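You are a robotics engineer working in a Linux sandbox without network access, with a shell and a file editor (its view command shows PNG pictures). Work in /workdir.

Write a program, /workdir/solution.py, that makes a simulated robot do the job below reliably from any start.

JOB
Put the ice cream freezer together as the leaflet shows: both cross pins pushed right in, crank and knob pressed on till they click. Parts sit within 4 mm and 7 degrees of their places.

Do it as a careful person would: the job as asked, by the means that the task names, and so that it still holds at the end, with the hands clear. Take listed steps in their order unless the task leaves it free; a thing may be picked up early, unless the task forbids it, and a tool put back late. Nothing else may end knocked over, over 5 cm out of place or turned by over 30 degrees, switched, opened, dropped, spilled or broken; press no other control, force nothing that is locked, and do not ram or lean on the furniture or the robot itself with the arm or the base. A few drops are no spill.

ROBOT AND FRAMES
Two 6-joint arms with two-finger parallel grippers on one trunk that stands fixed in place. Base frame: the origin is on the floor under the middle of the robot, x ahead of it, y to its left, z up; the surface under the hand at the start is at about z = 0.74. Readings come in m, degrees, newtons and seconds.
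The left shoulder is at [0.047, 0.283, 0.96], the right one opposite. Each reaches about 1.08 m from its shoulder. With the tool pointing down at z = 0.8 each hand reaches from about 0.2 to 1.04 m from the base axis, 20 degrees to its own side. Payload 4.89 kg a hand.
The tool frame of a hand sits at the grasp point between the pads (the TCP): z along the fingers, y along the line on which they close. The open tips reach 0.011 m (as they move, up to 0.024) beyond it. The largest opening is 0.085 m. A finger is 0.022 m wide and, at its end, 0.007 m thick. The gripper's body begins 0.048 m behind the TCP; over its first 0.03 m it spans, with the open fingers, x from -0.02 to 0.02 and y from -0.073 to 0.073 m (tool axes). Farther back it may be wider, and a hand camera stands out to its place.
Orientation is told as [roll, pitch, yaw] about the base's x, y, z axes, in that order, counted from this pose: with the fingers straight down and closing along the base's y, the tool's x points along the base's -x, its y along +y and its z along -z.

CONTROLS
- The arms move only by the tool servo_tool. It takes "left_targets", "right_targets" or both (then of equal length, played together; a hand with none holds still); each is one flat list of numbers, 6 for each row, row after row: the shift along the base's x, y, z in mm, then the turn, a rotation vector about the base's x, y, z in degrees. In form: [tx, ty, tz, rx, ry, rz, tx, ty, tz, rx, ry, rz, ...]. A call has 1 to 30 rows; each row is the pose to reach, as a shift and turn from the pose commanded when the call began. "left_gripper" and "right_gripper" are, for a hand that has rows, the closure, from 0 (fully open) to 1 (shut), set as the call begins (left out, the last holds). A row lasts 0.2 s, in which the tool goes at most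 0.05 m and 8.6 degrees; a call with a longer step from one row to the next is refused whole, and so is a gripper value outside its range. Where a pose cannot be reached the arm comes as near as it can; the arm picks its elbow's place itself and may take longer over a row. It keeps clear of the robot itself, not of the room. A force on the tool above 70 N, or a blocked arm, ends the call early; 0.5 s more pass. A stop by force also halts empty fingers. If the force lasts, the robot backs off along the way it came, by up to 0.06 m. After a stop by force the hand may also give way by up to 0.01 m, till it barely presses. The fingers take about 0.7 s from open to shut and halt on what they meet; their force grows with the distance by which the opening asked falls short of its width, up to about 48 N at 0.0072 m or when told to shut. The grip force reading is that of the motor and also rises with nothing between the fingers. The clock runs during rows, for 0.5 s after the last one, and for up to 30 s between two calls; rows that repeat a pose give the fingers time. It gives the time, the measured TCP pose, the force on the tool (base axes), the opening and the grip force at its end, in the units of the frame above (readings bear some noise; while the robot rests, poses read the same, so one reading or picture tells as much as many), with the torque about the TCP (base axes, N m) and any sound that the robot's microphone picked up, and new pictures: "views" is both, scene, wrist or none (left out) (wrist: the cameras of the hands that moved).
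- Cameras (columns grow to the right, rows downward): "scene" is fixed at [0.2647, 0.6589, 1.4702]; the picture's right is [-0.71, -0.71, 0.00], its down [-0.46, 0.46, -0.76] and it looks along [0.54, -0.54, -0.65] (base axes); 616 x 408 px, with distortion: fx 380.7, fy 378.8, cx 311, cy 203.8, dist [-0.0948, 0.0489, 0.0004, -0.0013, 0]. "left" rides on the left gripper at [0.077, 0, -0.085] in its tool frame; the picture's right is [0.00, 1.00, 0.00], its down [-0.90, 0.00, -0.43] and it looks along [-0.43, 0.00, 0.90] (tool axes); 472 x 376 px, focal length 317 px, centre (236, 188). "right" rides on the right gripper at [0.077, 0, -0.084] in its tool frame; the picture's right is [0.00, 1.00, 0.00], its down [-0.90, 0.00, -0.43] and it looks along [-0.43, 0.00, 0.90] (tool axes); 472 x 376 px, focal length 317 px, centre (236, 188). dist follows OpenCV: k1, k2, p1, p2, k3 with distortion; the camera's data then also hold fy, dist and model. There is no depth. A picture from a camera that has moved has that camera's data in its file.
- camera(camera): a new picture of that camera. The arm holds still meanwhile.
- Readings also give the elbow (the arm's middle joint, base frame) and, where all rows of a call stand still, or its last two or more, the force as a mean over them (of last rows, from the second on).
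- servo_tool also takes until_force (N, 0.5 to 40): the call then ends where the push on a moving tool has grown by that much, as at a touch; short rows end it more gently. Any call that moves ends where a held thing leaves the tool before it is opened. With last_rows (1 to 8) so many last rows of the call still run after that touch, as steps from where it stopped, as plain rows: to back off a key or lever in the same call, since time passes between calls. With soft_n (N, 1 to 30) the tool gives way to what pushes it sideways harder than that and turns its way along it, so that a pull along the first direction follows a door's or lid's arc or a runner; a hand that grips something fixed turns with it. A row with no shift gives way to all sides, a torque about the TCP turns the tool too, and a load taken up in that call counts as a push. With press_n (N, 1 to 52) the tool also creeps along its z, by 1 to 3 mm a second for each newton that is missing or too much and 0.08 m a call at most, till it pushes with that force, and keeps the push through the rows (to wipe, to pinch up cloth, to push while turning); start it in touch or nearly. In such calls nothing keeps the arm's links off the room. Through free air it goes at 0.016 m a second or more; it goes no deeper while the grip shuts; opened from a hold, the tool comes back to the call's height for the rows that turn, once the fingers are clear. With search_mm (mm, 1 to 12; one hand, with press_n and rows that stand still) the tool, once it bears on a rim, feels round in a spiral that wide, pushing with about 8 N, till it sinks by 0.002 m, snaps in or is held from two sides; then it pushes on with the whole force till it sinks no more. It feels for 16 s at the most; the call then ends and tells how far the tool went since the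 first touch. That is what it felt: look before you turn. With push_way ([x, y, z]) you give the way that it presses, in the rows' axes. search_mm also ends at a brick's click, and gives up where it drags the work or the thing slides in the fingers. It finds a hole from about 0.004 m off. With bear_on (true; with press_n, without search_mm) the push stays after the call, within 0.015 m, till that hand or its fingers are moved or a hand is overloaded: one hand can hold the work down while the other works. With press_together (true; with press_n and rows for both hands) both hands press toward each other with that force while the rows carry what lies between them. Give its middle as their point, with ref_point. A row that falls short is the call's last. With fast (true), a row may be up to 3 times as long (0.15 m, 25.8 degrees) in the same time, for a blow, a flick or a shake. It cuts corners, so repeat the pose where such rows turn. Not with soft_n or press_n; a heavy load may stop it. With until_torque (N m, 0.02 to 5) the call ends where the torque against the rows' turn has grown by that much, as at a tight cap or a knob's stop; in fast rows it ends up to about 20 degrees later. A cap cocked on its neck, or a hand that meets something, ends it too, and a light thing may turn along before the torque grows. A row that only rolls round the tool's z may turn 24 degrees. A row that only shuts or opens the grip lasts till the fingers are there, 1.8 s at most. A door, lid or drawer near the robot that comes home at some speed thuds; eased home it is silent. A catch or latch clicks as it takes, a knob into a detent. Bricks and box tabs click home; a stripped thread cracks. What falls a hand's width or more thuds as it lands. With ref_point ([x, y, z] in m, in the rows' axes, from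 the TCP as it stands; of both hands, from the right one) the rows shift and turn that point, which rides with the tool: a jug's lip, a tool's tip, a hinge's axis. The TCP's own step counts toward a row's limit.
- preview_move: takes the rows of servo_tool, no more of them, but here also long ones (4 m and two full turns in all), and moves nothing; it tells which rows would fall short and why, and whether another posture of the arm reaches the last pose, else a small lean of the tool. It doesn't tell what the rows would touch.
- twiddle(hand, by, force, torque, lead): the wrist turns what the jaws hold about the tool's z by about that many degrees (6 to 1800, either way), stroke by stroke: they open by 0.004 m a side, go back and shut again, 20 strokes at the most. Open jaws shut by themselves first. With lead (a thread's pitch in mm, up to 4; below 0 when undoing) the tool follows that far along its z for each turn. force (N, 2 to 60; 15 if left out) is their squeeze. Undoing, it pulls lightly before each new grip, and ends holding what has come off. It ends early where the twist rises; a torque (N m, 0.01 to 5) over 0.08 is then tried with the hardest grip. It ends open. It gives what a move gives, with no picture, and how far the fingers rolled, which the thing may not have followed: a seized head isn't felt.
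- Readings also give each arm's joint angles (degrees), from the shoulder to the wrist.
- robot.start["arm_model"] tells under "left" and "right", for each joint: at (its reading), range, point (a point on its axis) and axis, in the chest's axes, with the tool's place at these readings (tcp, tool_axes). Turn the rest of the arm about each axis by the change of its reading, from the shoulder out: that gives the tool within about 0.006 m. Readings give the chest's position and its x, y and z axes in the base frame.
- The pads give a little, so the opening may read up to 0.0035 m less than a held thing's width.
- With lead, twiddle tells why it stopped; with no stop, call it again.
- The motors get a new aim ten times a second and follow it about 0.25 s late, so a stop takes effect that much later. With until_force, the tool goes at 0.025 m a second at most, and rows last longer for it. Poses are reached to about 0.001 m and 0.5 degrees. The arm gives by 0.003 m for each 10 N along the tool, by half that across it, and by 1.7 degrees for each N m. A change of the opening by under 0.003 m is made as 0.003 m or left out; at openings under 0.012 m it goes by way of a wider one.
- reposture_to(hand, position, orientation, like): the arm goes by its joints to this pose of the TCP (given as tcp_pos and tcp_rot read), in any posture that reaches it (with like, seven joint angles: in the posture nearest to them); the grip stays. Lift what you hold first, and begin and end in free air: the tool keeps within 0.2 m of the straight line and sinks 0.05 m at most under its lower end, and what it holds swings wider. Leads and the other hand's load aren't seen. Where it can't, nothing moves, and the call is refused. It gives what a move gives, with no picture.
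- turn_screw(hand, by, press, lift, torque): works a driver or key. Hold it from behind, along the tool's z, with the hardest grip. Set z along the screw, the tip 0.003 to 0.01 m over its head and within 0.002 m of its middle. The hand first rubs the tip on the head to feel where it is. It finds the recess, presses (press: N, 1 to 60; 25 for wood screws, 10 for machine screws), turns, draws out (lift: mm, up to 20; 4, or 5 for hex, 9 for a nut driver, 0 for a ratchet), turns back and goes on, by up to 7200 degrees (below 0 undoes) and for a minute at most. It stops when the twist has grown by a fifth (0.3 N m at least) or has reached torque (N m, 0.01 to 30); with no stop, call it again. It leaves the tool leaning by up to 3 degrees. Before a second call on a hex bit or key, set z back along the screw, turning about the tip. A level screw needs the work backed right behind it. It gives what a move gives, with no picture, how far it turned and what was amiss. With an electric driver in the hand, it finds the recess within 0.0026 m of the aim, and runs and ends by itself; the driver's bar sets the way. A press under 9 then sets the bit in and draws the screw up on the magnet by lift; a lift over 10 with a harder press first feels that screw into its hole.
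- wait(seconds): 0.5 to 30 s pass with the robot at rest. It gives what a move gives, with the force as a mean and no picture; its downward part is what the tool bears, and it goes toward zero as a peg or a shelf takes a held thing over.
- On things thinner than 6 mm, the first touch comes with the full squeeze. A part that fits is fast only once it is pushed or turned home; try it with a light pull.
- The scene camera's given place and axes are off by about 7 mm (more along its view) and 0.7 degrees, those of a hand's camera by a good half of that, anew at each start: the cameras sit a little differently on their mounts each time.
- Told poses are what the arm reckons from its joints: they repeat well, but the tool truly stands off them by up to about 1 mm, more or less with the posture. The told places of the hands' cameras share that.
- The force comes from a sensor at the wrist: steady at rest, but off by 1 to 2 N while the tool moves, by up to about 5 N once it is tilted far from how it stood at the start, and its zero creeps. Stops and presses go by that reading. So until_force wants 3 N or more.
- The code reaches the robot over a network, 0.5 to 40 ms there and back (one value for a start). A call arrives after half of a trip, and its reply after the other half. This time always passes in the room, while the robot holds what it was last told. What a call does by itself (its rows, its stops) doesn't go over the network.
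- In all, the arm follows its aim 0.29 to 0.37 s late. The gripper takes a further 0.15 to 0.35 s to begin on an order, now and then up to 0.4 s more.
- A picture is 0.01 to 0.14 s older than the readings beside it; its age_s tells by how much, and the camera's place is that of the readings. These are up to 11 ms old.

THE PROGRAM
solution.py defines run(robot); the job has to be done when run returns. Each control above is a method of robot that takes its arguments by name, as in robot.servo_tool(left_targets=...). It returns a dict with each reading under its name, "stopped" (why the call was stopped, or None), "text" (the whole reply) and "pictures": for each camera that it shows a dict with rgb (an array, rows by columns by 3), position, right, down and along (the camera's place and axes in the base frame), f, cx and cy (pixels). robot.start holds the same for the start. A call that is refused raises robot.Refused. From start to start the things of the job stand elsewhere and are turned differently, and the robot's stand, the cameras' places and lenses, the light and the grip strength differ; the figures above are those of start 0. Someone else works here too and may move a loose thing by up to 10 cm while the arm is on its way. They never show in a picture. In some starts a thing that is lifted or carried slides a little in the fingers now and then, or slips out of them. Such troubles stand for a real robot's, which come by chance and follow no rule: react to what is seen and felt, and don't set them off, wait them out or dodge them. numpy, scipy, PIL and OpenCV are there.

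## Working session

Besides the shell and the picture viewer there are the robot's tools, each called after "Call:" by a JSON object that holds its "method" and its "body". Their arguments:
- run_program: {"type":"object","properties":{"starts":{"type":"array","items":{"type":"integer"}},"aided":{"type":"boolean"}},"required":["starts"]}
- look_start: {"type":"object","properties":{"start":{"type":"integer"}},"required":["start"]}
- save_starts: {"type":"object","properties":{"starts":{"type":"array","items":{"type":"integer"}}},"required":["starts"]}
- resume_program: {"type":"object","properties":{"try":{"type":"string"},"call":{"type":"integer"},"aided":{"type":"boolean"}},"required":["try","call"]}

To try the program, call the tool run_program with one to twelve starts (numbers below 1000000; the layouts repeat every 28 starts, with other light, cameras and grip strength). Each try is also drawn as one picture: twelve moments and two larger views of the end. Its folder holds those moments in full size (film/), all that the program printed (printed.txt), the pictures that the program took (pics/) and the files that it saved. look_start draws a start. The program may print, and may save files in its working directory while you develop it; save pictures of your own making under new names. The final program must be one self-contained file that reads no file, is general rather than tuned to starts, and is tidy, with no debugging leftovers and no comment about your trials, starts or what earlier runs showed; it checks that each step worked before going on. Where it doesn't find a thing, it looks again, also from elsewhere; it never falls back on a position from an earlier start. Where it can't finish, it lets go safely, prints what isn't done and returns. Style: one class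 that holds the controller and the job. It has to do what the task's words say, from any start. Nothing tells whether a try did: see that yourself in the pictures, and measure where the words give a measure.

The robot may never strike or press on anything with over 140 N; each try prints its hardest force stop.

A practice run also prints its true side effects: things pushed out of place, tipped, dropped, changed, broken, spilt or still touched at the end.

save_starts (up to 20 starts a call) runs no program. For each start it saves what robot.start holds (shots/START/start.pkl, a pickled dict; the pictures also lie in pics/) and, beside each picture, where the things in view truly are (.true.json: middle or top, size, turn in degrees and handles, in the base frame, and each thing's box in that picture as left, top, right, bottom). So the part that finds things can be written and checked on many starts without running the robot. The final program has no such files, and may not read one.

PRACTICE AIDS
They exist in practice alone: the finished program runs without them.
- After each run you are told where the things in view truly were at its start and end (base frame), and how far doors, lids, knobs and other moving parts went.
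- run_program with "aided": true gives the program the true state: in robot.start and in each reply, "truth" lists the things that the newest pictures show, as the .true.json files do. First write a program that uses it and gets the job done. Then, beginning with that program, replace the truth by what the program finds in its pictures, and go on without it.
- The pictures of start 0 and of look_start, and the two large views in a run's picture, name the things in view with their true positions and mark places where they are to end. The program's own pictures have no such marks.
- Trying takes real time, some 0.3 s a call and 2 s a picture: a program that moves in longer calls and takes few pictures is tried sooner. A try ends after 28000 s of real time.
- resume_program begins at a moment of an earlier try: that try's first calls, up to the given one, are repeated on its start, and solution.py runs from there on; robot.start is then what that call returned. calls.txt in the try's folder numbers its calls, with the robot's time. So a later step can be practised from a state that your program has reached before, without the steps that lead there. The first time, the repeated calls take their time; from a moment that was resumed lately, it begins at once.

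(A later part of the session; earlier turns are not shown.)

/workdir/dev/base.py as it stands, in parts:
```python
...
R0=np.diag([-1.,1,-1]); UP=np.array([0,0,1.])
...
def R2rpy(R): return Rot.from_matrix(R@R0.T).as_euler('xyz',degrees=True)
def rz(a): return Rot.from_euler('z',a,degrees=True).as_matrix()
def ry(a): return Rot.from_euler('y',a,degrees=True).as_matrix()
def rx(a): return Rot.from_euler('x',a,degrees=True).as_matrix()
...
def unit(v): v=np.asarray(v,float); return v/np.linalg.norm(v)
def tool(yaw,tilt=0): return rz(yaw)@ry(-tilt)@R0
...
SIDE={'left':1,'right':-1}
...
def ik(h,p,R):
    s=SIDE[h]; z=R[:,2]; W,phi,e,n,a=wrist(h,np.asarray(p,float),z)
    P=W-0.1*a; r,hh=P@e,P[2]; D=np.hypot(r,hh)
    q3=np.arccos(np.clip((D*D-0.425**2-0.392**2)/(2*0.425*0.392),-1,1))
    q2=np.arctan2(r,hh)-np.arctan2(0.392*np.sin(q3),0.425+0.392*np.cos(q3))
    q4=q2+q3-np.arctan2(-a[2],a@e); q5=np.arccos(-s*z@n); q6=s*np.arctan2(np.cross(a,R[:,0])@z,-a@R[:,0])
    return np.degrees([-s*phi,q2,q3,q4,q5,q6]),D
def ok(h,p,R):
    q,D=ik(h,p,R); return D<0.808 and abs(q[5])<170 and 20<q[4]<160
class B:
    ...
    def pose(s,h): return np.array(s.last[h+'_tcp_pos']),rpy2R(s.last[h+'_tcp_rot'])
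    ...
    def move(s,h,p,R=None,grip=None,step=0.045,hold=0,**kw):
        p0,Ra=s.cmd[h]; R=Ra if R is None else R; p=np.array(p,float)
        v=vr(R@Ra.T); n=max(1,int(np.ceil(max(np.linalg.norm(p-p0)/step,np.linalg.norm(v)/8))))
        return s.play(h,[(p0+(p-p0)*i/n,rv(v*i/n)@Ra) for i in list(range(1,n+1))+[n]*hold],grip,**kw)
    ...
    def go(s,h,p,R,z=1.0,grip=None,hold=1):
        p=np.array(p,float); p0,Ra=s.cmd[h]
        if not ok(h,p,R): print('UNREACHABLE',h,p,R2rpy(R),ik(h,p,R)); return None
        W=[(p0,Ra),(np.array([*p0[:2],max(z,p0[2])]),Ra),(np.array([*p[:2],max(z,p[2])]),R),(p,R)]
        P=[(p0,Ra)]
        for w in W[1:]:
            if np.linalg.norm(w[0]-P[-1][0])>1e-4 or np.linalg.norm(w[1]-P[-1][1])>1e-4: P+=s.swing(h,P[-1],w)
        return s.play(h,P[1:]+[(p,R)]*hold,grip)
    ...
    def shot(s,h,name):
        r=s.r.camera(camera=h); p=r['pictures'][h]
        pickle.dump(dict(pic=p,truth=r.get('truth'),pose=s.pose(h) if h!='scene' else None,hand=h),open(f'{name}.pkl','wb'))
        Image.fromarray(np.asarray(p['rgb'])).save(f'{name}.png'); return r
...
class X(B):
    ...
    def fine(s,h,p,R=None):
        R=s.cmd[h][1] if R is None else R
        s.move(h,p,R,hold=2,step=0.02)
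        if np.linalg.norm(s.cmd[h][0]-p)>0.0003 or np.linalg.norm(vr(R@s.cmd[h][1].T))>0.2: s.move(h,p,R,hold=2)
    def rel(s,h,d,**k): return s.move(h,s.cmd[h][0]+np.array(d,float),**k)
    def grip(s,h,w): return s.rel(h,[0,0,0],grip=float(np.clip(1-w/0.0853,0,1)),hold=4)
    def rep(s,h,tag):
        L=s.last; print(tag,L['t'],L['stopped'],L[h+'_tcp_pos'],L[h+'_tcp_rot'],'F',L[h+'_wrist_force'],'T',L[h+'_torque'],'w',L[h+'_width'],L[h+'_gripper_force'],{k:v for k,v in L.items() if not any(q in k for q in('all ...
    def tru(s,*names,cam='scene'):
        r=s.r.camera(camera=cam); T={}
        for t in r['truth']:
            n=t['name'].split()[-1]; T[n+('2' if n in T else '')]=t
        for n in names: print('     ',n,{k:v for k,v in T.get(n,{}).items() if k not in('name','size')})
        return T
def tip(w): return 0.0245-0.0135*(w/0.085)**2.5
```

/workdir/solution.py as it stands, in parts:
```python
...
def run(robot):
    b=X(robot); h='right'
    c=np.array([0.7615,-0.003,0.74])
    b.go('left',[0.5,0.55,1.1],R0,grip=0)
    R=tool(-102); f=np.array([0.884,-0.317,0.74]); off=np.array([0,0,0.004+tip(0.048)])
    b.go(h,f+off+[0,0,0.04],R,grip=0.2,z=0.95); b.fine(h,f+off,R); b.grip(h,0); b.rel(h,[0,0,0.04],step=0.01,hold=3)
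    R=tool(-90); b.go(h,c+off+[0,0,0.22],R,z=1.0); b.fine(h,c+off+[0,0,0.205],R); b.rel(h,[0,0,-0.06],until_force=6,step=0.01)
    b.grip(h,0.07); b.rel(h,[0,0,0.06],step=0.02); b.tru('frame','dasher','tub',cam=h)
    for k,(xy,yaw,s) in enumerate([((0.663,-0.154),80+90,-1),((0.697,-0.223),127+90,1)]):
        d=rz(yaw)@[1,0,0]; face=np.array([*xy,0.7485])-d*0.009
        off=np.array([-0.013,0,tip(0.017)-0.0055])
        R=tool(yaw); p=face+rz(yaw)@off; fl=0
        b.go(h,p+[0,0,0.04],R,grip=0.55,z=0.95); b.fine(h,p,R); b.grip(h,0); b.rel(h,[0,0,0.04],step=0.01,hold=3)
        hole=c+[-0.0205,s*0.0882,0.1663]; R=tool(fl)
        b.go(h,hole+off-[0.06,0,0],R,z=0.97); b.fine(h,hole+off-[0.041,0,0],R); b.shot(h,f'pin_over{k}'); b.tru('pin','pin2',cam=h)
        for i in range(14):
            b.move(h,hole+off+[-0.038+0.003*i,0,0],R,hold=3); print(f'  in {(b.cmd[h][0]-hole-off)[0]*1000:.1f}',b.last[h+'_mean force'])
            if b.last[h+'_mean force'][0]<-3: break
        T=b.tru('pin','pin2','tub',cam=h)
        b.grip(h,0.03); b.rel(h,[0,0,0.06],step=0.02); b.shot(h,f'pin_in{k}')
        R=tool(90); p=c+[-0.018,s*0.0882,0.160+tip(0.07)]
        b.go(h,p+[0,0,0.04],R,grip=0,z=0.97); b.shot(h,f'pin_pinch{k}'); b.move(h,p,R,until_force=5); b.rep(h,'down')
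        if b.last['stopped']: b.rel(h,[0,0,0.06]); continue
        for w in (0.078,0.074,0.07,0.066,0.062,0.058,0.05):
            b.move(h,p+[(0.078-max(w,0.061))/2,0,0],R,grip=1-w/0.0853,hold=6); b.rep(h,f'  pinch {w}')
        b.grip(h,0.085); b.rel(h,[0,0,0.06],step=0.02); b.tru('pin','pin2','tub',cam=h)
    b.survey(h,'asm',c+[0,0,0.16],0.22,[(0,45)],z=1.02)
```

View /workdir/dev/v.png

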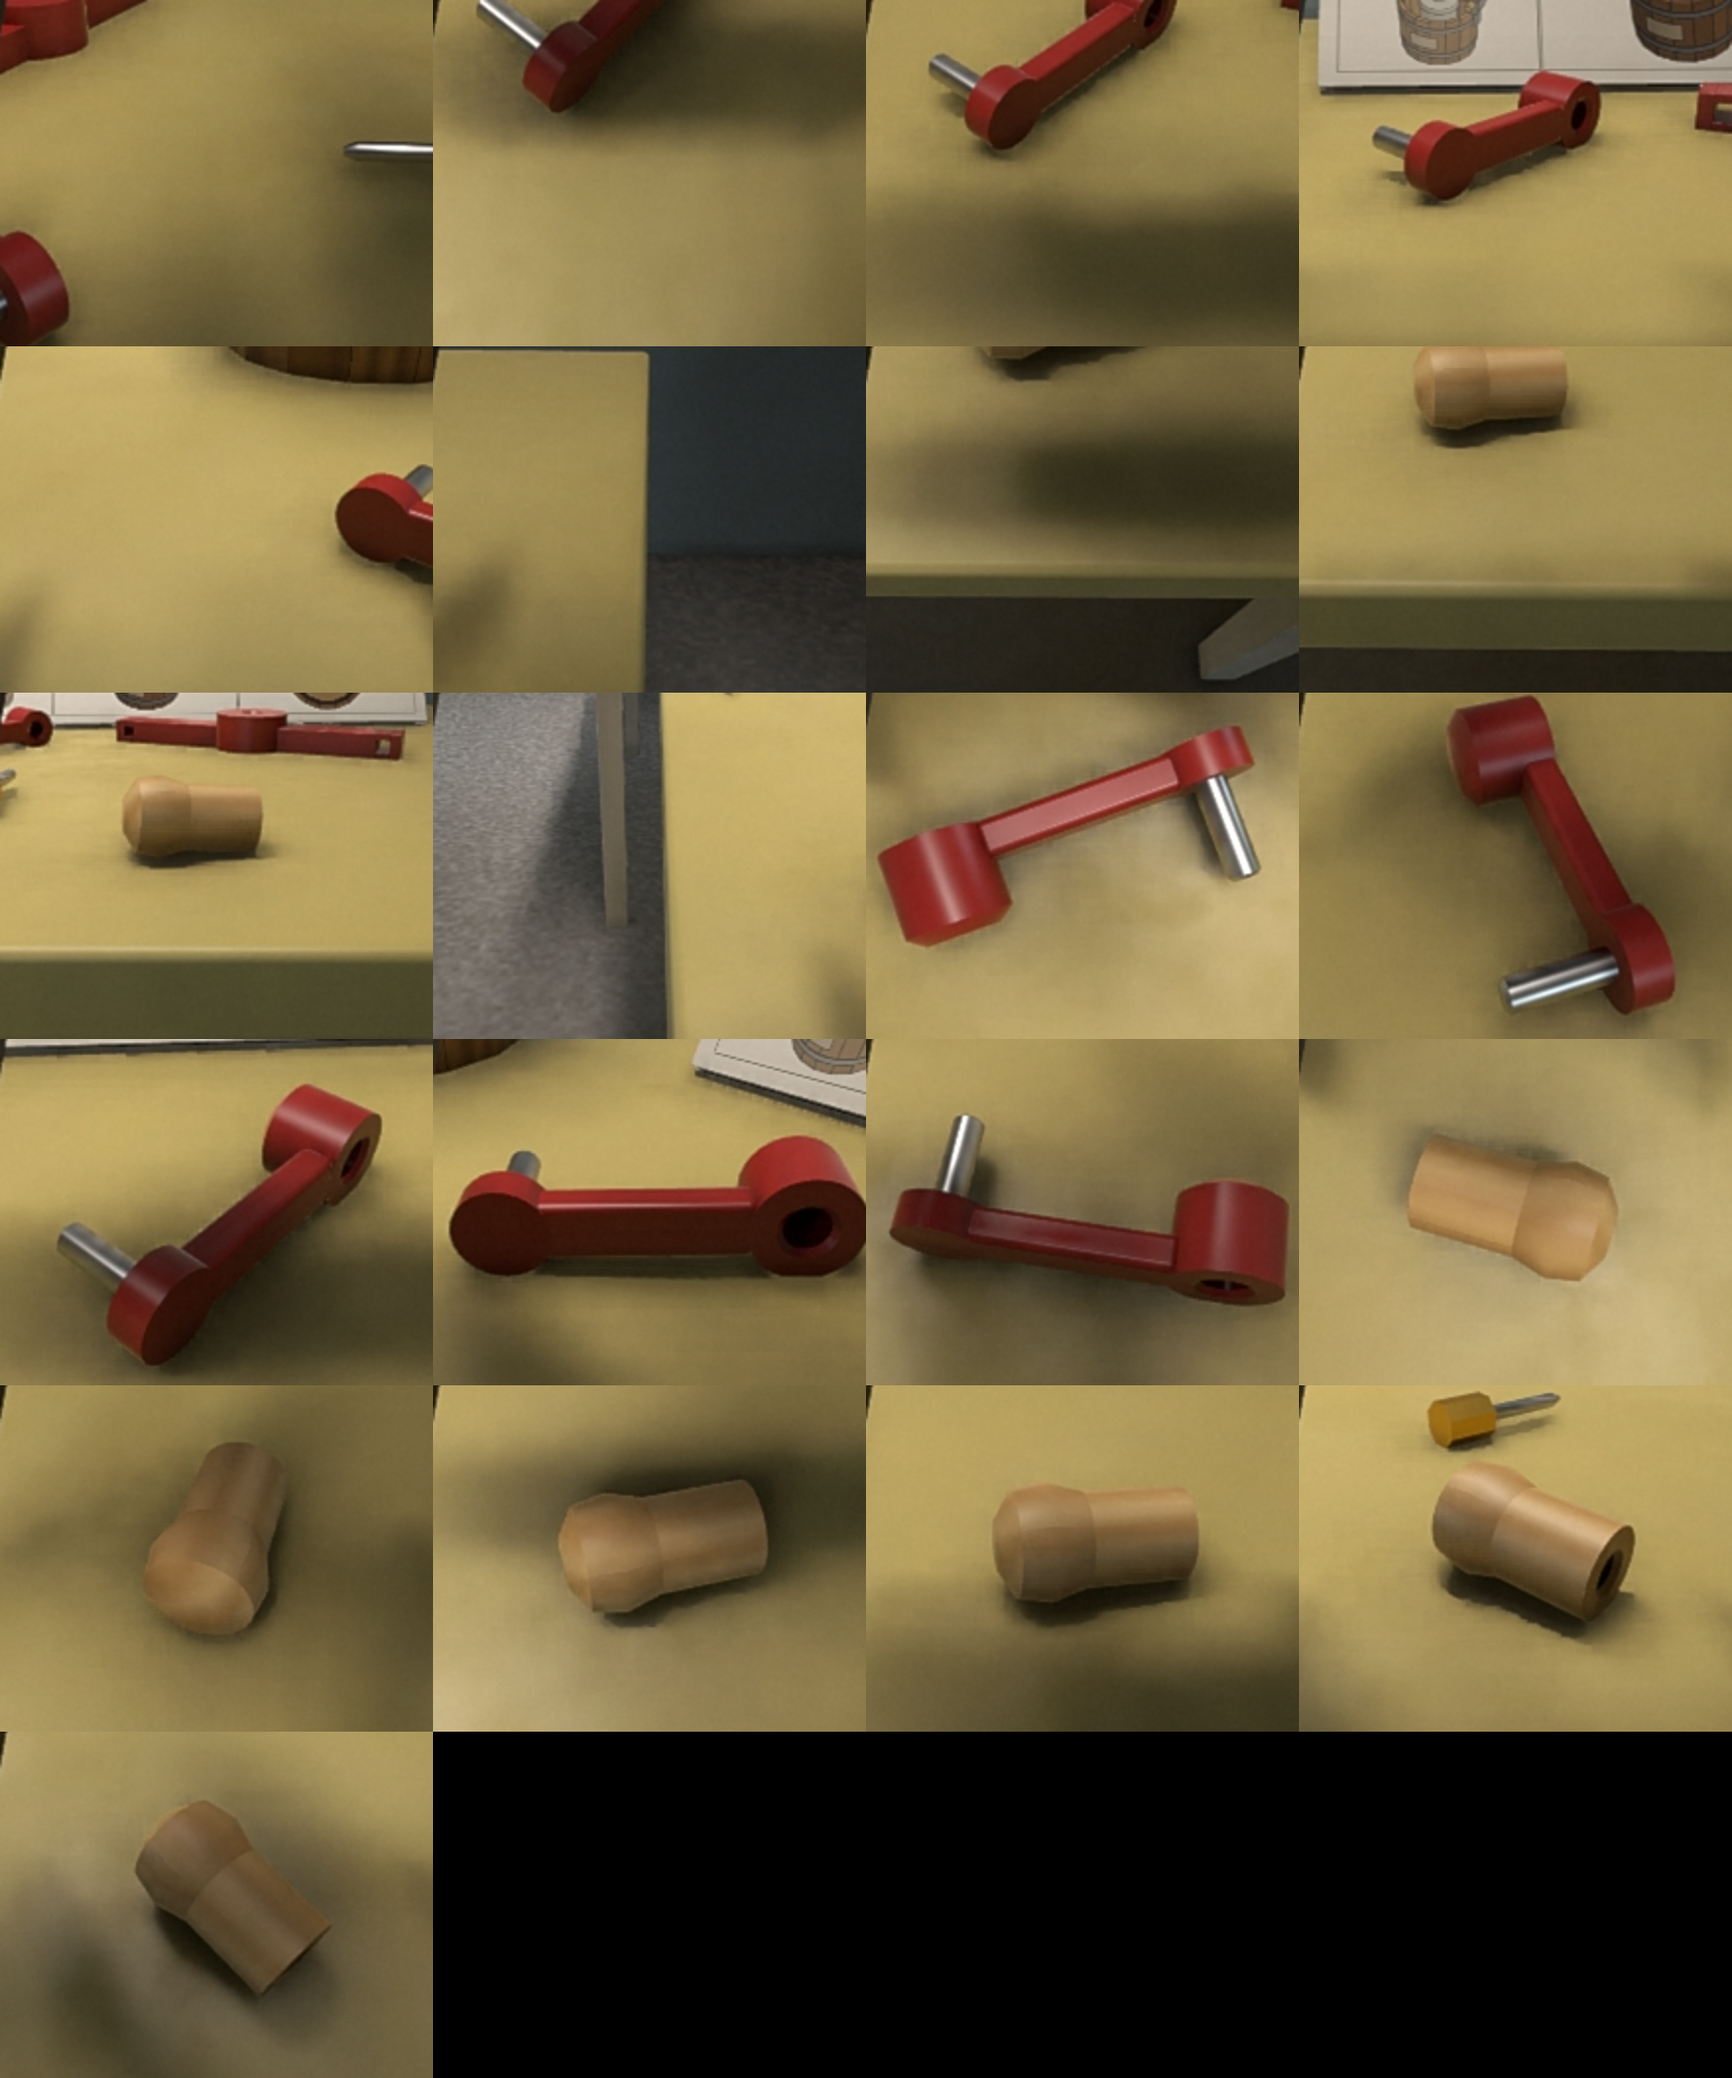

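```bash
cd /workdir; cat > dev/e2.py <<'E'
def grasp(Ro,po,tipc,z,y,w):
    z=unit(z); y=unit(y); G=np.stack([np.cross(y,z),y,z],1); g=np.array(tipc)/1000-z*tip(w)
    return g,G
def run(robot):
    b=X(robot); h='right'; S=lambda a:np.sin(np.radians(a)); C=lambda a:np.cos(np.radians(a))
    T=b.tru('tub','crank','frame','pin','pin2','dasher',cam=h)
    c=np.array([0.7612,-0.002,0.74])
    Rc=rz(-109)@ry(1.2)@rx(87.5); pc=np.array([0.775,-0.163,0.752])-Rc@[0.032,0,0.0165]; pc[2]=0.7528
    a=20; g,G=grasp(Rc,pc,[0,-12.7+1.5+11*S(a),10.3+11*C(a)],[0,-C(a),-S(a)],[-1,0,0],0.025)
    p,R=pc+Rc@g,Rc@G; print(p,R2rpy(R),ik(h,p,R))
    b.go(h,p-R[:,2]*0.06,R,grip=1-0.04/0.0853,z=1.03); b.shot(h,'crank_pre'); b.fine(h,p,R); b.rep(h,'at'); b.grip(h,0); b.rep(h,'grip')
    b.rel(h,[0,-0.02,0.04],step=0.01,hold=3); b.rep(h,'lift'); b.shot(h,'crank_held')
    best=None
    for yaw in range(0,360,15):
        R2=rz(yaw)@rx(25); p2=np.array([0.70,-0.25,0.74+0.0127*S(25)+0.001]); q,D=ik(h,p2+R2@g+[0,0,0.04],R2@G)
        if ok(h,p2+R2@g+[0,0,0.04],R2@G) and (best is None or abs(q[5])<best[0]): best=(abs(q[5]),R2,p2,yaw,q,D)
    print(best); _,R2,p2,yaw,_,_=best
    b.go(h,p2+R2@g+[0,0,0.02],R2@G,z=0.83); b.shot(h,'crank_turned'); b.move(h,p2+R2@g-[0,0,0.004],until_force=4,step=0.005); b.rep(h,'down')
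    b.grip(h,0.042); b.rep(h,'open'); b.move(h,b.cmd[h][0]-b.cmd[h][1][:,2]*0.05,step=0.02); b.shot(h,'crank_up'); T=b.tru('crank',cam=h)
    t=T['crank']
    if t['tilt']>5: return
    Rc=rz(t['yaw']); pc=np.array(t['centre'])-Rc@[0.032,0,0.0165]; pc[2]=0.74
    for s in (1,-1):
        g,G=grasp(Rc,pc,[0,0,4],[0,0,-1],[0,s,0],0.025)
        if ok(h,pc+Rc@g,Rc@G) and abs(ik(h,pc+Rc@g,Rc@G)[0][5])<130: break
    p,R=pc+Rc@g,Rc@G
    b.go(h,p+[0,0,0.04],R,grip=0.4,z=0.85); b.fine(h,p,R); b.grip(h,0); b.rep(h,'grip2'); b.rel(h,[0,0,0.04],step=0.01,hold=3); b.rep(h,'lift'); b.shot(h,'crank_held2')
    Rf=rz(-90); p=c+[0,0,0.204]+Rf@g; R=Rf@G
    b.go(h,p+[0,0,0.01],R,z=1.0); b.fine(h,p,R); b.shot(h,'crank_over'); b.tru('crank','dasher',cam=h)
    for i in range(1,40):
        b.move(h,p-[0,0,0.001*i],R,hold=3); b.rep(h,f'  z {(b.cmd[h][0]-Rf@g)[2]:.4f} {b.last[h+"_mean force"]}')
        if b.last[h+'_mean force'][2]>55 or b.last['stopped']: break
    b.tru('crank','dasher','frame','tub',cam=h)
    b.grip(h,0.05); b.rel(h,[0,0,0.06],step=0.02); b.shot(h,'crank_on'); b.tru('crank','dasher','frame','tub','pin','pin2',cam=h)
E
cat dev/base.py dev/e2.py > solution.py
```

```text
(no output)
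```

Call:
{"method": "resume_program", "body": {"try": "runs/012_start1", "call": 144, "aided": true}}

```text
start 1: the program ran to its end; ended at 296 s after 15 calls; force stops 4, the hardest at 98 N; side effects: none; picture: runs/013_start1/film.png
truly, at the start (base frame, m): ice cream freezer tub middle [0.774, 0.009, 0.828], turned 12.0 degrees; cream can middle [0.862, 0.207, 0.798], turned 177.0 degrees; freezer dasher middle [0.964, 0.137, 0.831], turned 101.0 degrees; beech paddle middle [0.813, 0.362, 0.804], turned -59.0 degrees; beech paddle middle [0.861, 0.39, 0.804], turned -59.0 degrees; can lid middle [0.681, 0.336, 0.756], turned -36.0 degrees; crank frame middle [0.884, -0.317, 0.752], turned -102.0 degrees; cross pin middle [0.663, -0.154, 0.748], turned 80.0 degrees; cross pin middle [0.697, -0.223, 0.748], turned 127.0 degrees; freezer crank middle [0.775, -0.163, 0.752], turned -109.0 degrees; crank knob middle [0.742, -0.388, 0.753], turned -130.0 degrees
truly, at the end (base frame, m): ice cream freezer tub middle [0.797, 0.007, 0.828], turned -114.0 degrees; cream can middle [0.796, 0.007, 0.812], turned 156.0 degrees; freezer dasher middle [0.797, 0.007, 0.849], turned 64.0 degrees; beech paddle middle [0.813, 0.362, 0.804], turned -59.0 degrees; beech paddle middle [0.861, 0.39, 0.804], turned -59.0 degrees; crank frame middle [0.797, 0.007, 0.91], turned -114.0 degrees; cross pin middle [0.749, -0.068, 0.906], turned -113.0 degrees; cross pin middle [0.698, -0.223, 0.748], turned 127.0 degrees; freezer crank middle [0.775, -0.163, 0.752], turned -109.0 degrees; crank knob middle [0.742, -0.388, 0.753], turned -130.0 degrees; leaflet middle [1.122, -0.246, 0.873], turned -89.0 degrees

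STOP/SHORT stopped in row 9 (right hand): the force on the tool passed its limit at 70 N (the readings are from after the stop); the commanded pose is now the measured one [ 0.7583 -0.1249  0.9371] [ 0.7569 -0.1245  0.8262] 
STOP/SHORT stopped in row 7 (right hand): the force on the tool passed its limit at 98 N (the readings are from after the stop); the commanded pose is now the measured one [ 0.774  -0.119   0.8988] [ 0.7743 -0.1293  0.769 ] 
STOP/SHORT stopped in row 2 (right hand): the force on the tool passed its limit at 70 N (the readings are from after the stop); the commanded pose is now the measured one [ 0.7751 -0.1187  0.8946] [ 0.7743 -0.1293  0.769 ] 
at 275.3 stopped in row 2 (right hand): the force on the tool passed its limit at 70 N (the readings are from after the stop); the commanded pose is now the measured one [0.7751, -0.1187, 0.8946] [5.2, -18.1, -20.9] F [-3.3, -3.5, 4.9] T [0.26, -0.08, 0.1] w 0.0695 0.4 {'stops so far': '3, the hardest at 98 N'}
grip 281.8 None [0.776, -0.1169, 0.8997] [4.9, -18.3, -20.6] F [-1.1, 3.4, 10.4] T [-0.07, 0.12, 0.05] w 0.0353 23.2 {'stops so far': '3, the hardest at 98 N'}
STOP/SHORT stopped in row 5 (right hand): the held thing left the tool; the commanded pose is now the measured one [ 0.7754 -0.1368  0.9256] [ 0.776  -0.1369  0.9397] 
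lift 283.6 stopped in row 5 (right hand): the held thing left the tool; the commanded pose is now the measured one [0.7754, -0.1368, 0.9256] [4.9, -18.2, -20.7] F [-0.9, -3.5, -1.1] T [0.03, -0.01, 0.02] w 0.0353 17.0 {'stops so far': '3, the hardest at 98 N'}
(np.float64(1.7879297582414548), array([[-0.    ,  0.9063, -0.4226],
       [-1.    , -0.    ,  0.    ],
       [ 0.    ,  0.4226,  0.9063]]), array([ 0.7   , -0.25  ,  0.7464]), 270, array([ 2.5277, 60.8581, 44.8859, 60.7718, 88.2129,  1.7879]), np.float64(0.7552256449102077))
STOP/SHORT stopped in row 8 (right hand): the force on the tool passed its limit at 78 N (the readings are from after the stop); the commanded pose is now the measured one [ 0.7421 -0.2031  0.903 ] [ 0.7014 -0.25    0.7988] 
down 292.6 None [0.7037, -0.2515, 0.776] [1.5, 14.3, -8.2] F [-0.4, 0.7, 0.1] T [-0.13, -0.07, 0.03] w 0.036 14.7 {'stops so far': '4, the hardest at 98 N'}
open 294.9 None [0.7036, -0.2514, 0.776] [1.5, 14.3, -8.2] F [-0.4, 0.8, 0.1] T [-0.14, -0.06, 0.02] w 0.0425 0.0 {'stops so far': '4, the hardest at 98 N'}
      crank {'centre': [0.775, -0.163, 0.752], 'yaw': -109.0, 'tilt': 87, 'foot_top_z': [0.738, 0.767]}
```

View /workdir/runs/013_start1/film.png

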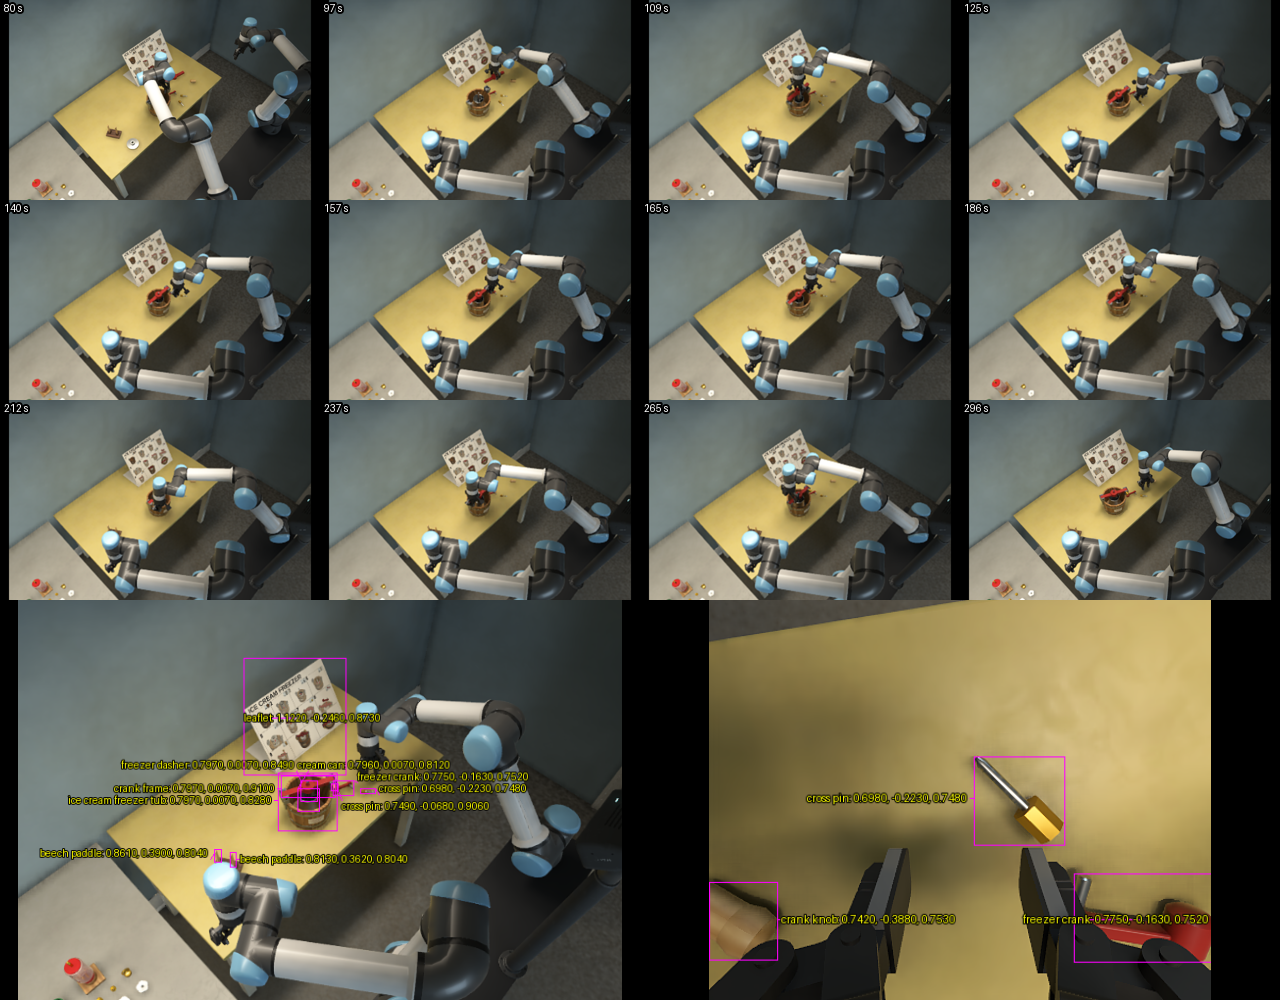

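```bash
cd /workdir
ls runs/008_start1 | tr '\n' ' '
```

```text
calls.txt film film.png hand_back.pkl hand_back.png hand_front0.6.pkl hand_front0.6.png hand_front0.pkl hand_front0.png hand_front1.pkl hand_front1.png hand_side.pkl hand_side.png lift.pkl lift.png own0.5.pkl own0.5.png own0.85.pkl own0.85.png own0.pkl own0.png own1.pkl own1.png pics printed.txt solution.py 
```

```bash
cd /workdir; cat > dev/e3.py <<'E'
VIEWS=[(0.60,0.45,1.08,0,5,0),(0.60,0.27,1.04,0,0,0.5),(0.60,0.08,1.08,0,5,0),(0.76,0.02,1.05,70,0,0.8),(0.78,0.45,1.05,-75,0,0)]
def run(robot):
    b=X(robot); out=[]
    b.go('right',[0.5,-0.55,1.1],R0)
    for h in ('left','right'):
        s=SIDE[h]
        for x,y,z,yaw,tilt,g in VIEWS:
            if not b.go(h,[x,s*y,z],tool(s*yaw,tilt),grip=g,hold=2): continue
            r=robot.camera(camera=h)
            out.append(dict(pic=r['pictures'][h],truth=r.get('truth'),pose=b.pose(h),hand=h,width=b.last[h+'_width']))
        if h=='left': b.go(h,[0.5,s*0.55,1.1],R0)
    pickle.dump(out,open('views.pkl','wb'))
E
cat dev/base.py dev/e3.py > solution.py; cd dev; python3 -c "
from u import *
for x,y,z,yaw,tilt,g in [(0.60,0.45,1.08,0,5,0),(0.60,0.27,1.04,0,0,0.5),(0.60,0.08,1.08,0,5,0),(0.76,0.02,1.05,70,0,0.8),(0.78,0.45,1.05,-75,0,0)]: print(ik('left',[x,y,z],tool(yaw,tilt)))
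"
```

```text
(array([-18.2486,   2.3181,  98.2439, 105.3117,  88.4361, -18.1837]), np.float64(0.5352683317205231))
(array([  1.691 ,   8.75  ,  95.7356, 104.4856,  90.    ,   1.691 ]), np.float64(0.5486253470465853))
(array([ 20.7596,  16.1189,  82.0008, 102.7966,  91.7703,  20.6873]), np.float64(0.6169740414200705))
(array([20.1775, 45.7903, 38.9914, 84.7816, 90.    , 90.1775]), np.float64(0.7702373725552757))
(array([-13.1025,  30.7753,  64.076 ,  94.8513,  90.    , -88.1025]), np.float64(0.6927890739725717))
```

Call:
{"method": "run_program", "body": {"starts": [0,1,2,3,4,5,6,7,8,9,10,11], "aided": true}}

```text
start 0: the program ran to its end; ended at 34 s after 22 calls; force stops 0; side effects: none; picture: runs/014_start0/film.png
truly, at the start (base frame, m): ice cream freezer tub middle [1.026, 0.148, 0.828], turned 56.0 degrees; cream can middle [0.715, 0.322, 0.798], turned -132.0 degrees; freezer dasher middle [0.758, 0.118, 0.831], turned -166.0 degrees; beech paddle middle [0.909, 0.378, 0.804], turned -80.0 degrees; beech paddle middle [0.965, 0.388, 0.804], turned -80.0 degrees; can lid middle [0.67, 0.475, 0.756], turned 10.0 degrees; crank frame middle [0.923, -0.14, 0.752], turned -99.0 degrees; cross pin middle [0.688, -0.102, 0.748], turned -168.0 degrees; cross pin middle [0.811, -0.056, 0.748], turned 111.0 degrees; freezer crank middle [0.845, -0.241, 0.752], turned 97.0 degrees; crank knob middle [0.779, -0.315, 0.753], turned 3.0 degrees
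truly, at the end (base frame, m): ice cream freezer tub middle [1.026, 0.148, 0.828], turned 56.0 degrees; cream can middle [0.715, 0.322, 0.798], turned -132.0 degrees; freezer dasher middle [0.758, 0.118, 0.831], turned -166.0 degrees; beech paddle middle [0.909, 0.378, 0.804], turned -80.0 degrees; beech paddle middle [0.965, 0.388, 0.804], turned -80.0 degrees; can lid middle [0.67, 0.475, 0.756], turned 10.0 degrees; crank frame middle [0.923, -0.14, 0.752], turned -99.0 degrees; cross pin middle [0.688, -0.102, 0.748], turned -168.0 degrees; cross pin middle [0.811, -0.056, 0.748], turned 111.0 degrees; freezer crank middle [0.845, -0.241, 0.752], turned 97.0 degrees; crank knob middle [0.779, -0.315, 0.753], turned 3.0 degrees

start 1: the program ran to its end; ended at 35 s after 22 calls; force stops 0; side effects: none; picture: runs/014_start1/film.png
truly, at the start (base frame, m): ice cream freezer tub middle [0.774, 0.009, 0.828], turned 12.0 degrees; cream can middle [0.862, 0.207, 0.798], turned 177.0 degrees; freezer dasher middle [0.964, 0.137, 0.831], turned 101.0 degrees; beech paddle middle [0.813, 0.362, 0.804], turned -59.0 degrees; beech paddle middle [0.861, 0.39, 0.804], turned -59.0 degrees; can lid middle [0.681, 0.336, 0.756], turned -36.0 degrees; crank frame middle [0.884, -0.317, 0.752], turned -102.0 degrees; cross pin middle [0.663, -0.154, 0.748], turned 80.0 degrees; cross pin middle [0.697, -0.223, 0.748], turned 127.0 degrees; freezer crank middle [0.775, -0.163, 0.752], turned -109.0 degrees; crank knob middle [0.742, -0.388, 0.753], turned -130.0 degrees
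truly, at the end (base frame, m): ice cream freezer tub middle [0.774, 0.009, 0.828], turned 12.0 degrees; cream can middle [0.862, 0.207, 0.798], turned 177.0 degrees; freezer dasher middle [0.964, 0.137, 0.831], turned 101.0 degrees; beech paddle middle [0.813, 0.362, 0.804], turned -59.0 degrees; beech paddle middle [0.861, 0.39, 0.804], turned -59.0 degrees; can lid middle [0.681, 0.336, 0.756], turned -36.0 degrees; crank frame middle [0.884, -0.317, 0.752], turned -102.0 degrees; cross pin middle [0.663, -0.154, 0.748], turned 80.0 degrees; cross pin middle [0.697, -0.223, 0.748], turned 127.0 degrees; freezer crank middle [0.775, -0.163, 0.752], turned -109.0 degrees; crank knob middle [0.742, -0.388, 0.753], turned -130.0 degrees

start 2: the program ran to its end; ended at 33 s after 22 calls; force stops 0; side effects: none; picture: runs/014_start2/film.png
truly, at the start (base frame, m): ice cream freezer tub middle [0.781, -0.045, 0.828], turned 5.0 degrees; cream can middle [0.694, 0.138, 0.798], turned -18.0 degrees; freezer dasher middle [0.994, 0.055, 0.831], turned -3.0 degrees; beech paddle middle [0.83, 0.33, 0.804], turned -84.0 degrees; beech paddle middle [0.886, 0.336, 0.804], turned -84.0 degrees; can lid middle [0.719, 0.355, 0.756], turned 112.0 degrees; crank frame middle [0.851, -0.392, 0.752], turned 7.0 degrees; cross pin middle [0.745, -0.177, 0.748], turned -64.0 degrees; cross pin middle [0.644, -0.2, 0.748], turned 61.0 degrees; freezer crank middle [0.866, -0.274, 0.756], turned -109.0 degrees; crank knob middle [0.667, -0.333, 0.753], turned 172.0 degrees
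truly, at the end (base frame, m): ice cream freezer tub middle [0.781, -0.045, 0.828], turned 5.0 degrees; cream can middle [0.694, 0.138, 0.798], turned -18.0 degrees; freezer dasher middle [0.994, 0.055, 0.831], turned -3.0 degrees; beech paddle middle [0.83, 0.33, 0.804], turned -84.0 degrees; beech paddle middle [0.886, 0.336, 0.804], turned -84.0 degrees; can lid middle [0.719, 0.355, 0.756], turned 112.0 degrees; crank frame middle [0.851, -0.392, 0.752], turned 7.0 degrees; cross pin middle [0.745, -0.177, 0.748], turned -64.0 degrees; cross pin middle [0.644, -0.2, 0.748], turned 61.0 degrees; freezer crank middle [0.866, -0.274, 0.756], turned -109.0 degrees; crank knob middle [0.667, -0.333, 0.753], turned 172.0 degrees; leaflet middle [1.106, -0.28, 0.873], turned -95.0 degrees

start 3: the program ran to its end; ended at 33 s after 22 calls; force stops 0; side effects: none; picture: runs/014_start3/film.png
truly, at the start (base frame, m): ice cream freezer tub middle [0.931, 0.033, 0.828], turned -4.0 degrees; cream can middle [0.701, 0.295, 0.798], turned 78.0 degrees; freezer dasher middle [0.727, 0.098, 0.831], turned 29.0 degrees; beech paddle middle [0.857, 0.324, 0.804], turned -79.0 degrees; beech paddle middle [0.912, 0.334, 0.804], turned -79.0 degrees; can lid middle [0.941, 0.197, 0.756], turned -74.0 degrees; crank frame middle [0.937, -0.379, 0.752], turned 69.0 degrees; cross pin middle [0.679, -0.091, 0.748], turned -163.0 degrees; cross pin middle [0.785, -0.255, 0.748], turned -93.0 degrees; freezer crank middle [0.925, -0.201, 0.752], turned 140.0 degrees; crank knob middle [0.718, -0.346, 0.753], turned -76.0 degrees
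truly, at the end (base frame, m): ice cream freezer tub middle [0.931, 0.033, 0.828], turned -4.0 degrees; cream can middle [0.701, 0.295, 0.798], turned 78.0 degrees; freezer dasher middle [0.727, 0.098, 0.831], turned 29.0 degrees; beech paddle middle [0.857, 0.324, 0.804], turned -79.0 degrees; beech paddle middle [0.912, 0.334, 0.804], turned -79.0 degrees; can lid middle [0.941, 0.197, 0.756], turned -74.0 degrees; crank frame middle [0.937, -0.379, 0.752], turned 69.0 degrees; cross pin middle [0.679, -0.091, 0.748], turned -163.0 degrees; cross pin middle [0.785, -0.255, 0.748], turned -93.0 degrees; freezer crank middle [0.925, -0.201, 0.752], turned 140.0 degrees; crank knob middle [0.718, -0.346, 0.753], turned -76.0 degrees; leaflet middle [1.128, -0.317, 0.873], turned -86.0 degrees

start 4: the program ran to its end; ended at 34 s after 22 calls; force stops 0; side effects: none; picture: runs/014_start4/film.png
truly, at the start (base frame, m): ice cream freezer tub middle [0.762, 0.039, 0.828], turned 91.0 degrees; cream can middle [0.72, 0.247, 0.798], turned 1.0 degrees; freezer dasher middle [0.932, 0.229, 0.831], turned 160.0 degrees; beech paddle middle [0.918, 0.355, 0.804], turned -82.0 degrees; beech paddle middle [0.974, 0.363, 0.804], turned -82.0 degrees; can lid middle [0.764, 0.446, 0.756], turned 64.0 degrees; crank frame middle [0.861, -0.328, 0.752], turned 83.0 degrees; cross pin middle [0.738, -0.109, 0.748], turned -88.0 degrees; cross pin middle [0.747, -0.166, 0.748], turned 169.0 degrees; freezer crank middle [0.833, -0.164, 0.752], turned 138.0 degrees; crank knob middle [0.686, -0.275, 0.753], turned -84.0 degrees; paddle holder middle [0.946, 0.359, 0.758], turned -82.0 degrees
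truly, at the end (base frame, m): ice cream freezer tub middle [0.762, 0.039, 0.828], turned 91.0 degrees; cream can middle [0.72, 0.247, 0.798], turned 1.0 degrees; freezer dasher middle [0.932, 0.229, 0.831], turned 160.0 degrees; beech paddle middle [0.918, 0.355, 0.804], turned -82.0 degrees; beech paddle middle [0.974, 0.363, 0.804], turned -82.0 degrees; can lid middle [0.764, 0.446, 0.756], turned 64.0 degrees; crank frame middle [0.861, -0.328, 0.752], turned 83.0 degrees; cross pin middle [0.738, -0.109, 0.748], turned -88.0 degrees; cross pin middle [0.747, -0.166, 0.748], turned 169.0 degrees; freezer crank middle [0.833, -0.164, 0.752], turned 138.0 degrees; crank knob middle [0.686, -0.275, 0.753], turned -84.0 degrees

start 5: the program ran to its end; ended at 34 s after 22 calls; force stops 0; side effects: none; picture: runs/014_start5/film.png
truly, at the start (base frame, m): ice cream freezer tub middle [0.76, -0.005, 0.828], turned -128.0 degrees; cream can middle [0.727, 0.202, 0.798], turned 116.0 degrees; freezer dasher middle [0.959, 0.203, 0.831], turned 70.0 degrees; beech paddle middle [0.898, 0.334, 0.804], turned -102.0 degrees; beech paddle middle [0.953, 0.322, 0.804], turned -102.0 degrees; can lid middle [0.734, 0.429, 0.756], turned -33.0 degrees; crank frame middle [0.912, -0.316, 0.752], turned 102.0 degrees; cross pin middle [0.658, -0.186, 0.748], turned 122.0 degrees; cross pin middle [0.754, -0.261, 0.748], turned -109.0 degrees; freezer crank middle [0.833, -0.204, 0.756], turned -93.0 degrees; crank knob middle [0.761, -0.356, 0.753], turned 153.0 degrees
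truly, at the end (base frame, m): ice cream freezer tub middle [0.76, -0.005, 0.828], turned -128.0 degrees; cream can middle [0.727, 0.202, 0.798], turned 116.0 degrees; freezer dasher middle [0.959, 0.203, 0.831], turned 70.0 degrees; beech paddle middle [0.898, 0.334, 0.804], turned -102.0 degrees; beech paddle middle [0.953, 0.322, 0.804], turned -102.0 degrees; can lid middle [0.734, 0.429, 0.756], turned -33.0 degrees; crank frame middle [0.912, -0.316, 0.752], turned 102.0 degrees; cross pin middle [0.658, -0.186, 0.748], turned 122.0 degrees; cross pin middle [0.754, -0.261, 0.748], turned -109.0 degrees; freezer crank middle [0.833, -0.204, 0.756], turned -93.0 degrees; crank knob middle [0.761, -0.356, 0.753], turned 153.0 degrees

start 6: the program ran to its end; ended at 34 s after 22 calls; force stops 0; side effects: none; picture: runs/014_start6/film.png
truly, at the start (base frame, m): ice cream freezer tub middle [0.84, 0.048, 0.828], turned 16.0 degrees; cream can middle [0.767, 0.233, 0.798], turned 11.0 degrees; freezer dasher middle [0.999, 0.305, 0.831], turned -149.0 degrees; beech paddle middle [0.842, 0.343, 0.804], turned -99.0 degrees; beech paddle middle [0.898, 0.334, 0.804], turned -99.0 degrees; can lid middle [0.712, 0.35, 0.756], turned -74.0 degrees; crank frame middle [0.818, -0.396, 0.752], turned -84.0 degrees; cross pin middle [0.689, -0.133, 0.748], turned -138.0 degrees; cross pin middle [0.752, -0.286, 0.748], turned 4.0 degrees; freezer crank middle [0.804, -0.176, 0.752], turned 122.0 degrees; crank knob middle [0.698, -0.365, 0.753], turned -103.0 degrees
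truly, at the end (base frame, m): ice cream freezer tub middle [0.84, 0.048, 0.828], turned 16.0 degrees; cream can middle [0.767, 0.233, 0.798], turned 11.0 degrees; freezer dasher middle [0.999, 0.305, 0.831], turned -149.0 degrees; beech paddle middle [0.842, 0.343, 0.804], turned -99.0 degrees; beech paddle middle [0.898, 0.334, 0.804], turned -99.0 degrees; can lid middle [0.712, 0.35, 0.756], turned -74.0 degrees; crank frame middle [0.818, -0.396, 0.752], turned -84.0 degrees; cross pin middle [0.689, -0.133, 0.748], turned -138.0 degrees; cross pin middle [0.752, -0.286, 0.748], turned 4.0 degrees; freezer crank middle [0.804, -0.176, 0.752], turned 122.0 degrees; crank knob middle [0.698, -0.365, 0.753], turned -103.0 degrees; leaflet middle [1.029, -0.312, 0.873], turned -98.0 degrees

start 7: the program ran to its end; ended at 33 s after 22 calls; force stops 0; side effects: none; picture: runs/014_start7/film.png
truly, at the start (base frame, m): ice cream freezer tub middle [0.842, -0.111, 0.828], turned 77.0 degrees; cream can middle [0.632, -0.029, 0.798], turned 153.0 degrees; freezer dasher middle [0.874, 0.086, 0.831], turned -98.0 degrees; beech paddle middle [0.88, 0.241, 0.804], turned -95.0 degrees; beech paddle middle [0.936, 0.235, 0.804], turned -95.0 degrees; can lid middle [0.693, 0.193, 0.756], turned -133.0 degrees; crank frame middle [0.689, -0.563, 0.752], turned -71.0 degrees; cross pin middle [0.693, -0.177, 0.748], turned 168.0 degrees; cross pin middle [0.714, -0.293, 0.748], turned 31.0 degrees; freezer crank middle [0.723, -0.4, 0.752], turned 2.0 degrees; crank knob middle [0.634, -0.416, 0.753], turned 40.0 degrees
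truly, at the end (base frame, m): ice cream freezer tub middle [0.842, -0.111, 0.828], turned 77.0 degrees; cream can middle [0.632, -0.029, 0.798], turned 153.0 degrees; freezer dasher middle [0.874, 0.086, 0.831], turned -98.0 degrees; beech paddle middle [0.88, 0.241, 0.804], turned -95.0 degrees; beech paddle middle [0.936, 0.235, 0.804], turned -95.0 degrees; can lid middle [0.693, 0.193, 0.756], turned -133.0 degrees; crank frame middle [0.689, -0.563, 0.752], turned -71.0 degrees; cross pin middle [0.693, -0.177, 0.748], turned 168.0 degrees; cross pin middle [0.714, -0.293, 0.748], turned 31.0 degrees; freezer crank middle [0.723, -0.4, 0.752], turned 2.0 degrees; crank knob middle [0.634, -0.416, 0.753], turned 40.0 degrees; leaflet middle [0.979, -0.466, 0.873], turned -95.0 degrees

start 8: the program ran to its end; ended at 33 s after 22 calls; force stops 0; side effects: none; picture: runs/014_start8/film.png
truly, at the start (base frame, m): ice cream freezer tub middle [0.86, 0.05, 0.828], turned -82.0 degrees; cream can middle [0.732, 0.282, 0.798], turned -5.0 degrees; freezer dasher middle [0.873, 0.301, 0.831], turned -8.0 degrees; beech paddle middle [0.955, 0.401, 0.804], turned -102.0 degrees; beech paddle middle [1.01, 0.39, 0.804], turned -102.0 degrees; can lid middle [0.779, 0.524, 0.756], turned -112.0 degrees; crank frame middle [0.73, -0.228, 0.752], turned -178.0 degrees; cross pin middle [0.664, 0.022, 0.748], turned 25.0 degrees; cross pin middle [0.717, -0.155, 0.748], turned -31.0 degrees; freezer crank middle [0.857, -0.13, 0.752], turned 2.0 degrees; crank knob middle [0.833, -0.344, 0.753], turned -20.0 degrees
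truly, at the end (base frame, m): ice cream freezer tub middle [0.86, 0.05, 0.828], turned -82.0 degrees; cream can middle [0.732, 0.282, 0.798], turned -5.0 degrees; freezer dasher middle [0.873, 0.301, 0.831], turned -8.0 degrees; beech paddle middle [0.955, 0.401, 0.804], turned -102.0 degrees; beech paddle middle [1.01, 0.39, 0.804], turned -102.0 degrees; can lid middle [0.779, 0.524, 0.756], turned -112.0 degrees; crank frame middle [0.73, -0.228, 0.752], turned -178.0 degrees; cross pin middle [0.664, 0.022, 0.748], turned 25.0 degrees; cross pin middle [0.717, -0.155, 0.748], turned -31.0 degrees; freezer crank middle [0.857, -0.13, 0.752], turned 2.0 degrees; crank knob middle [0.833, -0.344, 0.753], turned -20.0 degrees

start 9: the program ran to its end; ended at 34 s after 22 calls; force stops 0; side effects: none; picture: runs/014_start9/film.png
truly, at the start (base frame, m): ice cream freezer tub middle [0.829, -0.004, 0.828], turned 178.0 degrees; cream can middle [0.767, 0.271, 0.798], turned 5.0 degrees; freezer dasher middle [0.868, 0.159, 0.831], turned 154.0 degrees; beech paddle middle [0.869, 0.298, 0.804], turned -118.0 degrees; beech paddle middle [0.919, 0.272, 0.804], turned -118.0 degrees; can lid middle [0.766, 0.466, 0.756], turned -152.0 degrees; crank frame middle [0.925, -0.211, 0.752], turned -83.0 degrees; cross pin middle [0.655, -0.047, 0.748], turned 12.0 degrees; cross pin middle [0.677, -0.115, 0.748], turned 108.0 degrees; freezer crank middle [0.806, -0.209, 0.756], turned -105.0 degrees; crank knob middle [0.693, -0.227, 0.753], turned 120.0 degrees; paddle holder middle [0.894, 0.285, 0.758], turned -118.0 degrees
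truly, at the end (base frame, m): ice cream freezer tub middle [0.829, -0.004, 0.828], turned 178.0 degrees; cream can middle [0.767, 0.271, 0.798], turned 5.0 degrees; freezer dasher middle [0.868, 0.159, 0.831], turned 154.0 degrees; beech paddle middle [0.869, 0.298, 0.804], turned -118.0 degrees; beech paddle middle [0.919, 0.272, 0.804], turned -118.0 degrees; can lid middle [0.766, 0.466, 0.756], turned -152.0 degrees; crank frame middle [0.925, -0.211, 0.752], turned -83.0 degrees; cross pin middle [0.655, -0.047, 0.748], turned 12.0 degrees; cross pin middle [0.677, -0.115, 0.748], turned 108.0 degrees; freezer crank middle [0.806, -0.209, 0.756], turned -105.0 degrees; crank knob middle [0.693, -0.227, 0.753], turned 120.0 degrees

start 10: the program ran to its end; ended at 34 s after 22 calls; force stops 0; side effects: none; picture: runs/014_start10/film.png
truly, at the start (base frame, m): ice cream freezer tub middle [0.775, 0.104, 0.828], turned 40.0 degrees; cream can middle [1.003, 0.141, 0.798], turned -92.0 degrees; freezer dasher middle [0.976, 0.338, 0.831], turned -156.0 degrees; beech paddle middle [0.824, 0.463, 0.804], turned -95.0 degrees; beech paddle middle [0.88, 0.458, 0.804], turned -95.0 degrees; can lid middle [0.703, 0.503, 0.756], turned 94.0 degrees; crank frame middle [0.922, -0.172, 0.752], turned -92.0 degrees; cross pin middle [0.763, -0.087, 0.748], turned 87.0 degrees; cross pin middle [0.667, -0.098, 0.748], turned -82.0 degrees; freezer crank middle [0.855, -0.124, 0.752], turned -89.0 degrees; crank knob middle [0.723, -0.292, 0.753], turned 67.0 degrees; paddle holder middle [0.852, 0.46, 0.758], turned -95.0 degrees
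truly, at the end (base frame, m): ice cream freezer tub middle [0.775, 0.104, 0.828], turned 40.0 degrees; cream can middle [1.003, 0.141, 0.798], turned -92.0 degrees; freezer dasher middle [0.976, 0.338, 0.831], turned -156.0 degrees; beech paddle middle [0.824, 0.463, 0.804], turned -95.0 degrees; beech paddle middle [0.88, 0.458, 0.804], turned -95.0 degrees; can lid middle [0.703, 0.503, 0.756], turned 94.0 degrees; crank frame middle [0.922, -0.172, 0.752], turned -92.0 degrees; cross pin middle [0.763, -0.087, 0.748], turned 87.0 degrees; cross pin middle [0.667, -0.098, 0.748], turned -82.0 degrees; freezer crank middle [0.855, -0.124, 0.752], turned -89.0 degrees; crank knob middle [0.723, -0.292, 0.753], turned 67.0 degrees; leaflet middle [1.073, -0.223, 0.873], turned -91.0 degrees

start 11: the program ran to its end; ended at 34 s after 22 calls; force stops 0; side effects: none; picture: runs/014_start11/film.png
truly, at the start (base frame, m): ice cream freezer tub middle [0.922, 0.174, 0.828], turned 162.0 degrees; cream can middle [0.712, 0.167, 0.798], turned 145.0 degrees; freezer dasher middle [0.998, 0.368, 0.831], turned 119.0 degrees; beech paddle middle [0.764, 0.38, 0.804], turned -77.0 degrees; beech paddle middle [0.818, 0.392, 0.804], turned -77.0 degrees; can lid middle [0.806, 0.513, 0.756], turned 160.0 degrees; crank frame middle [0.791, -0.37, 0.752], turned 158.0 degrees; cross pin middle [0.733, 0.034, 0.748], turned 84.0 degrees; cross pin middle [0.731, -0.048, 0.748], turned -93.0 degrees; freezer crank middle [0.785, -0.129, 0.752], turned 156.0 degrees; crank knob middle [0.697, -0.228, 0.762], turned -62.0 degrees
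truly, at the end (base frame, m): ice cream freezer tub middle [0.922, 0.174, 0.828], turned 162.0 degrees; cream can middle [0.712, 0.167, 0.798], turned 145.0 degrees; freezer dasher middle [0.998, 0.368, 0.831], turned 119.0 degrees; beech paddle middle [0.764, 0.38, 0.804], turned -77.0 degrees; beech paddle middle [0.818, 0.392, 0.804], turned -77.0 degrees; can lid middle [0.806, 0.513, 0.756], turned 160.0 degrees; crank frame middle [0.791, -0.37, 0.752], turned 158.0 degrees; cross pin middle [0.733, 0.034, 0.748], turned 84.0 degrees; cross pin middle [0.731, -0.048, 0.748], turned -93.0 degrees; freezer crank middle [0.785, -0.129, 0.752], turned 156.0 degrees; crank knob middle [0.697, -0.228, 0.762], turned -62.0 degrees
```

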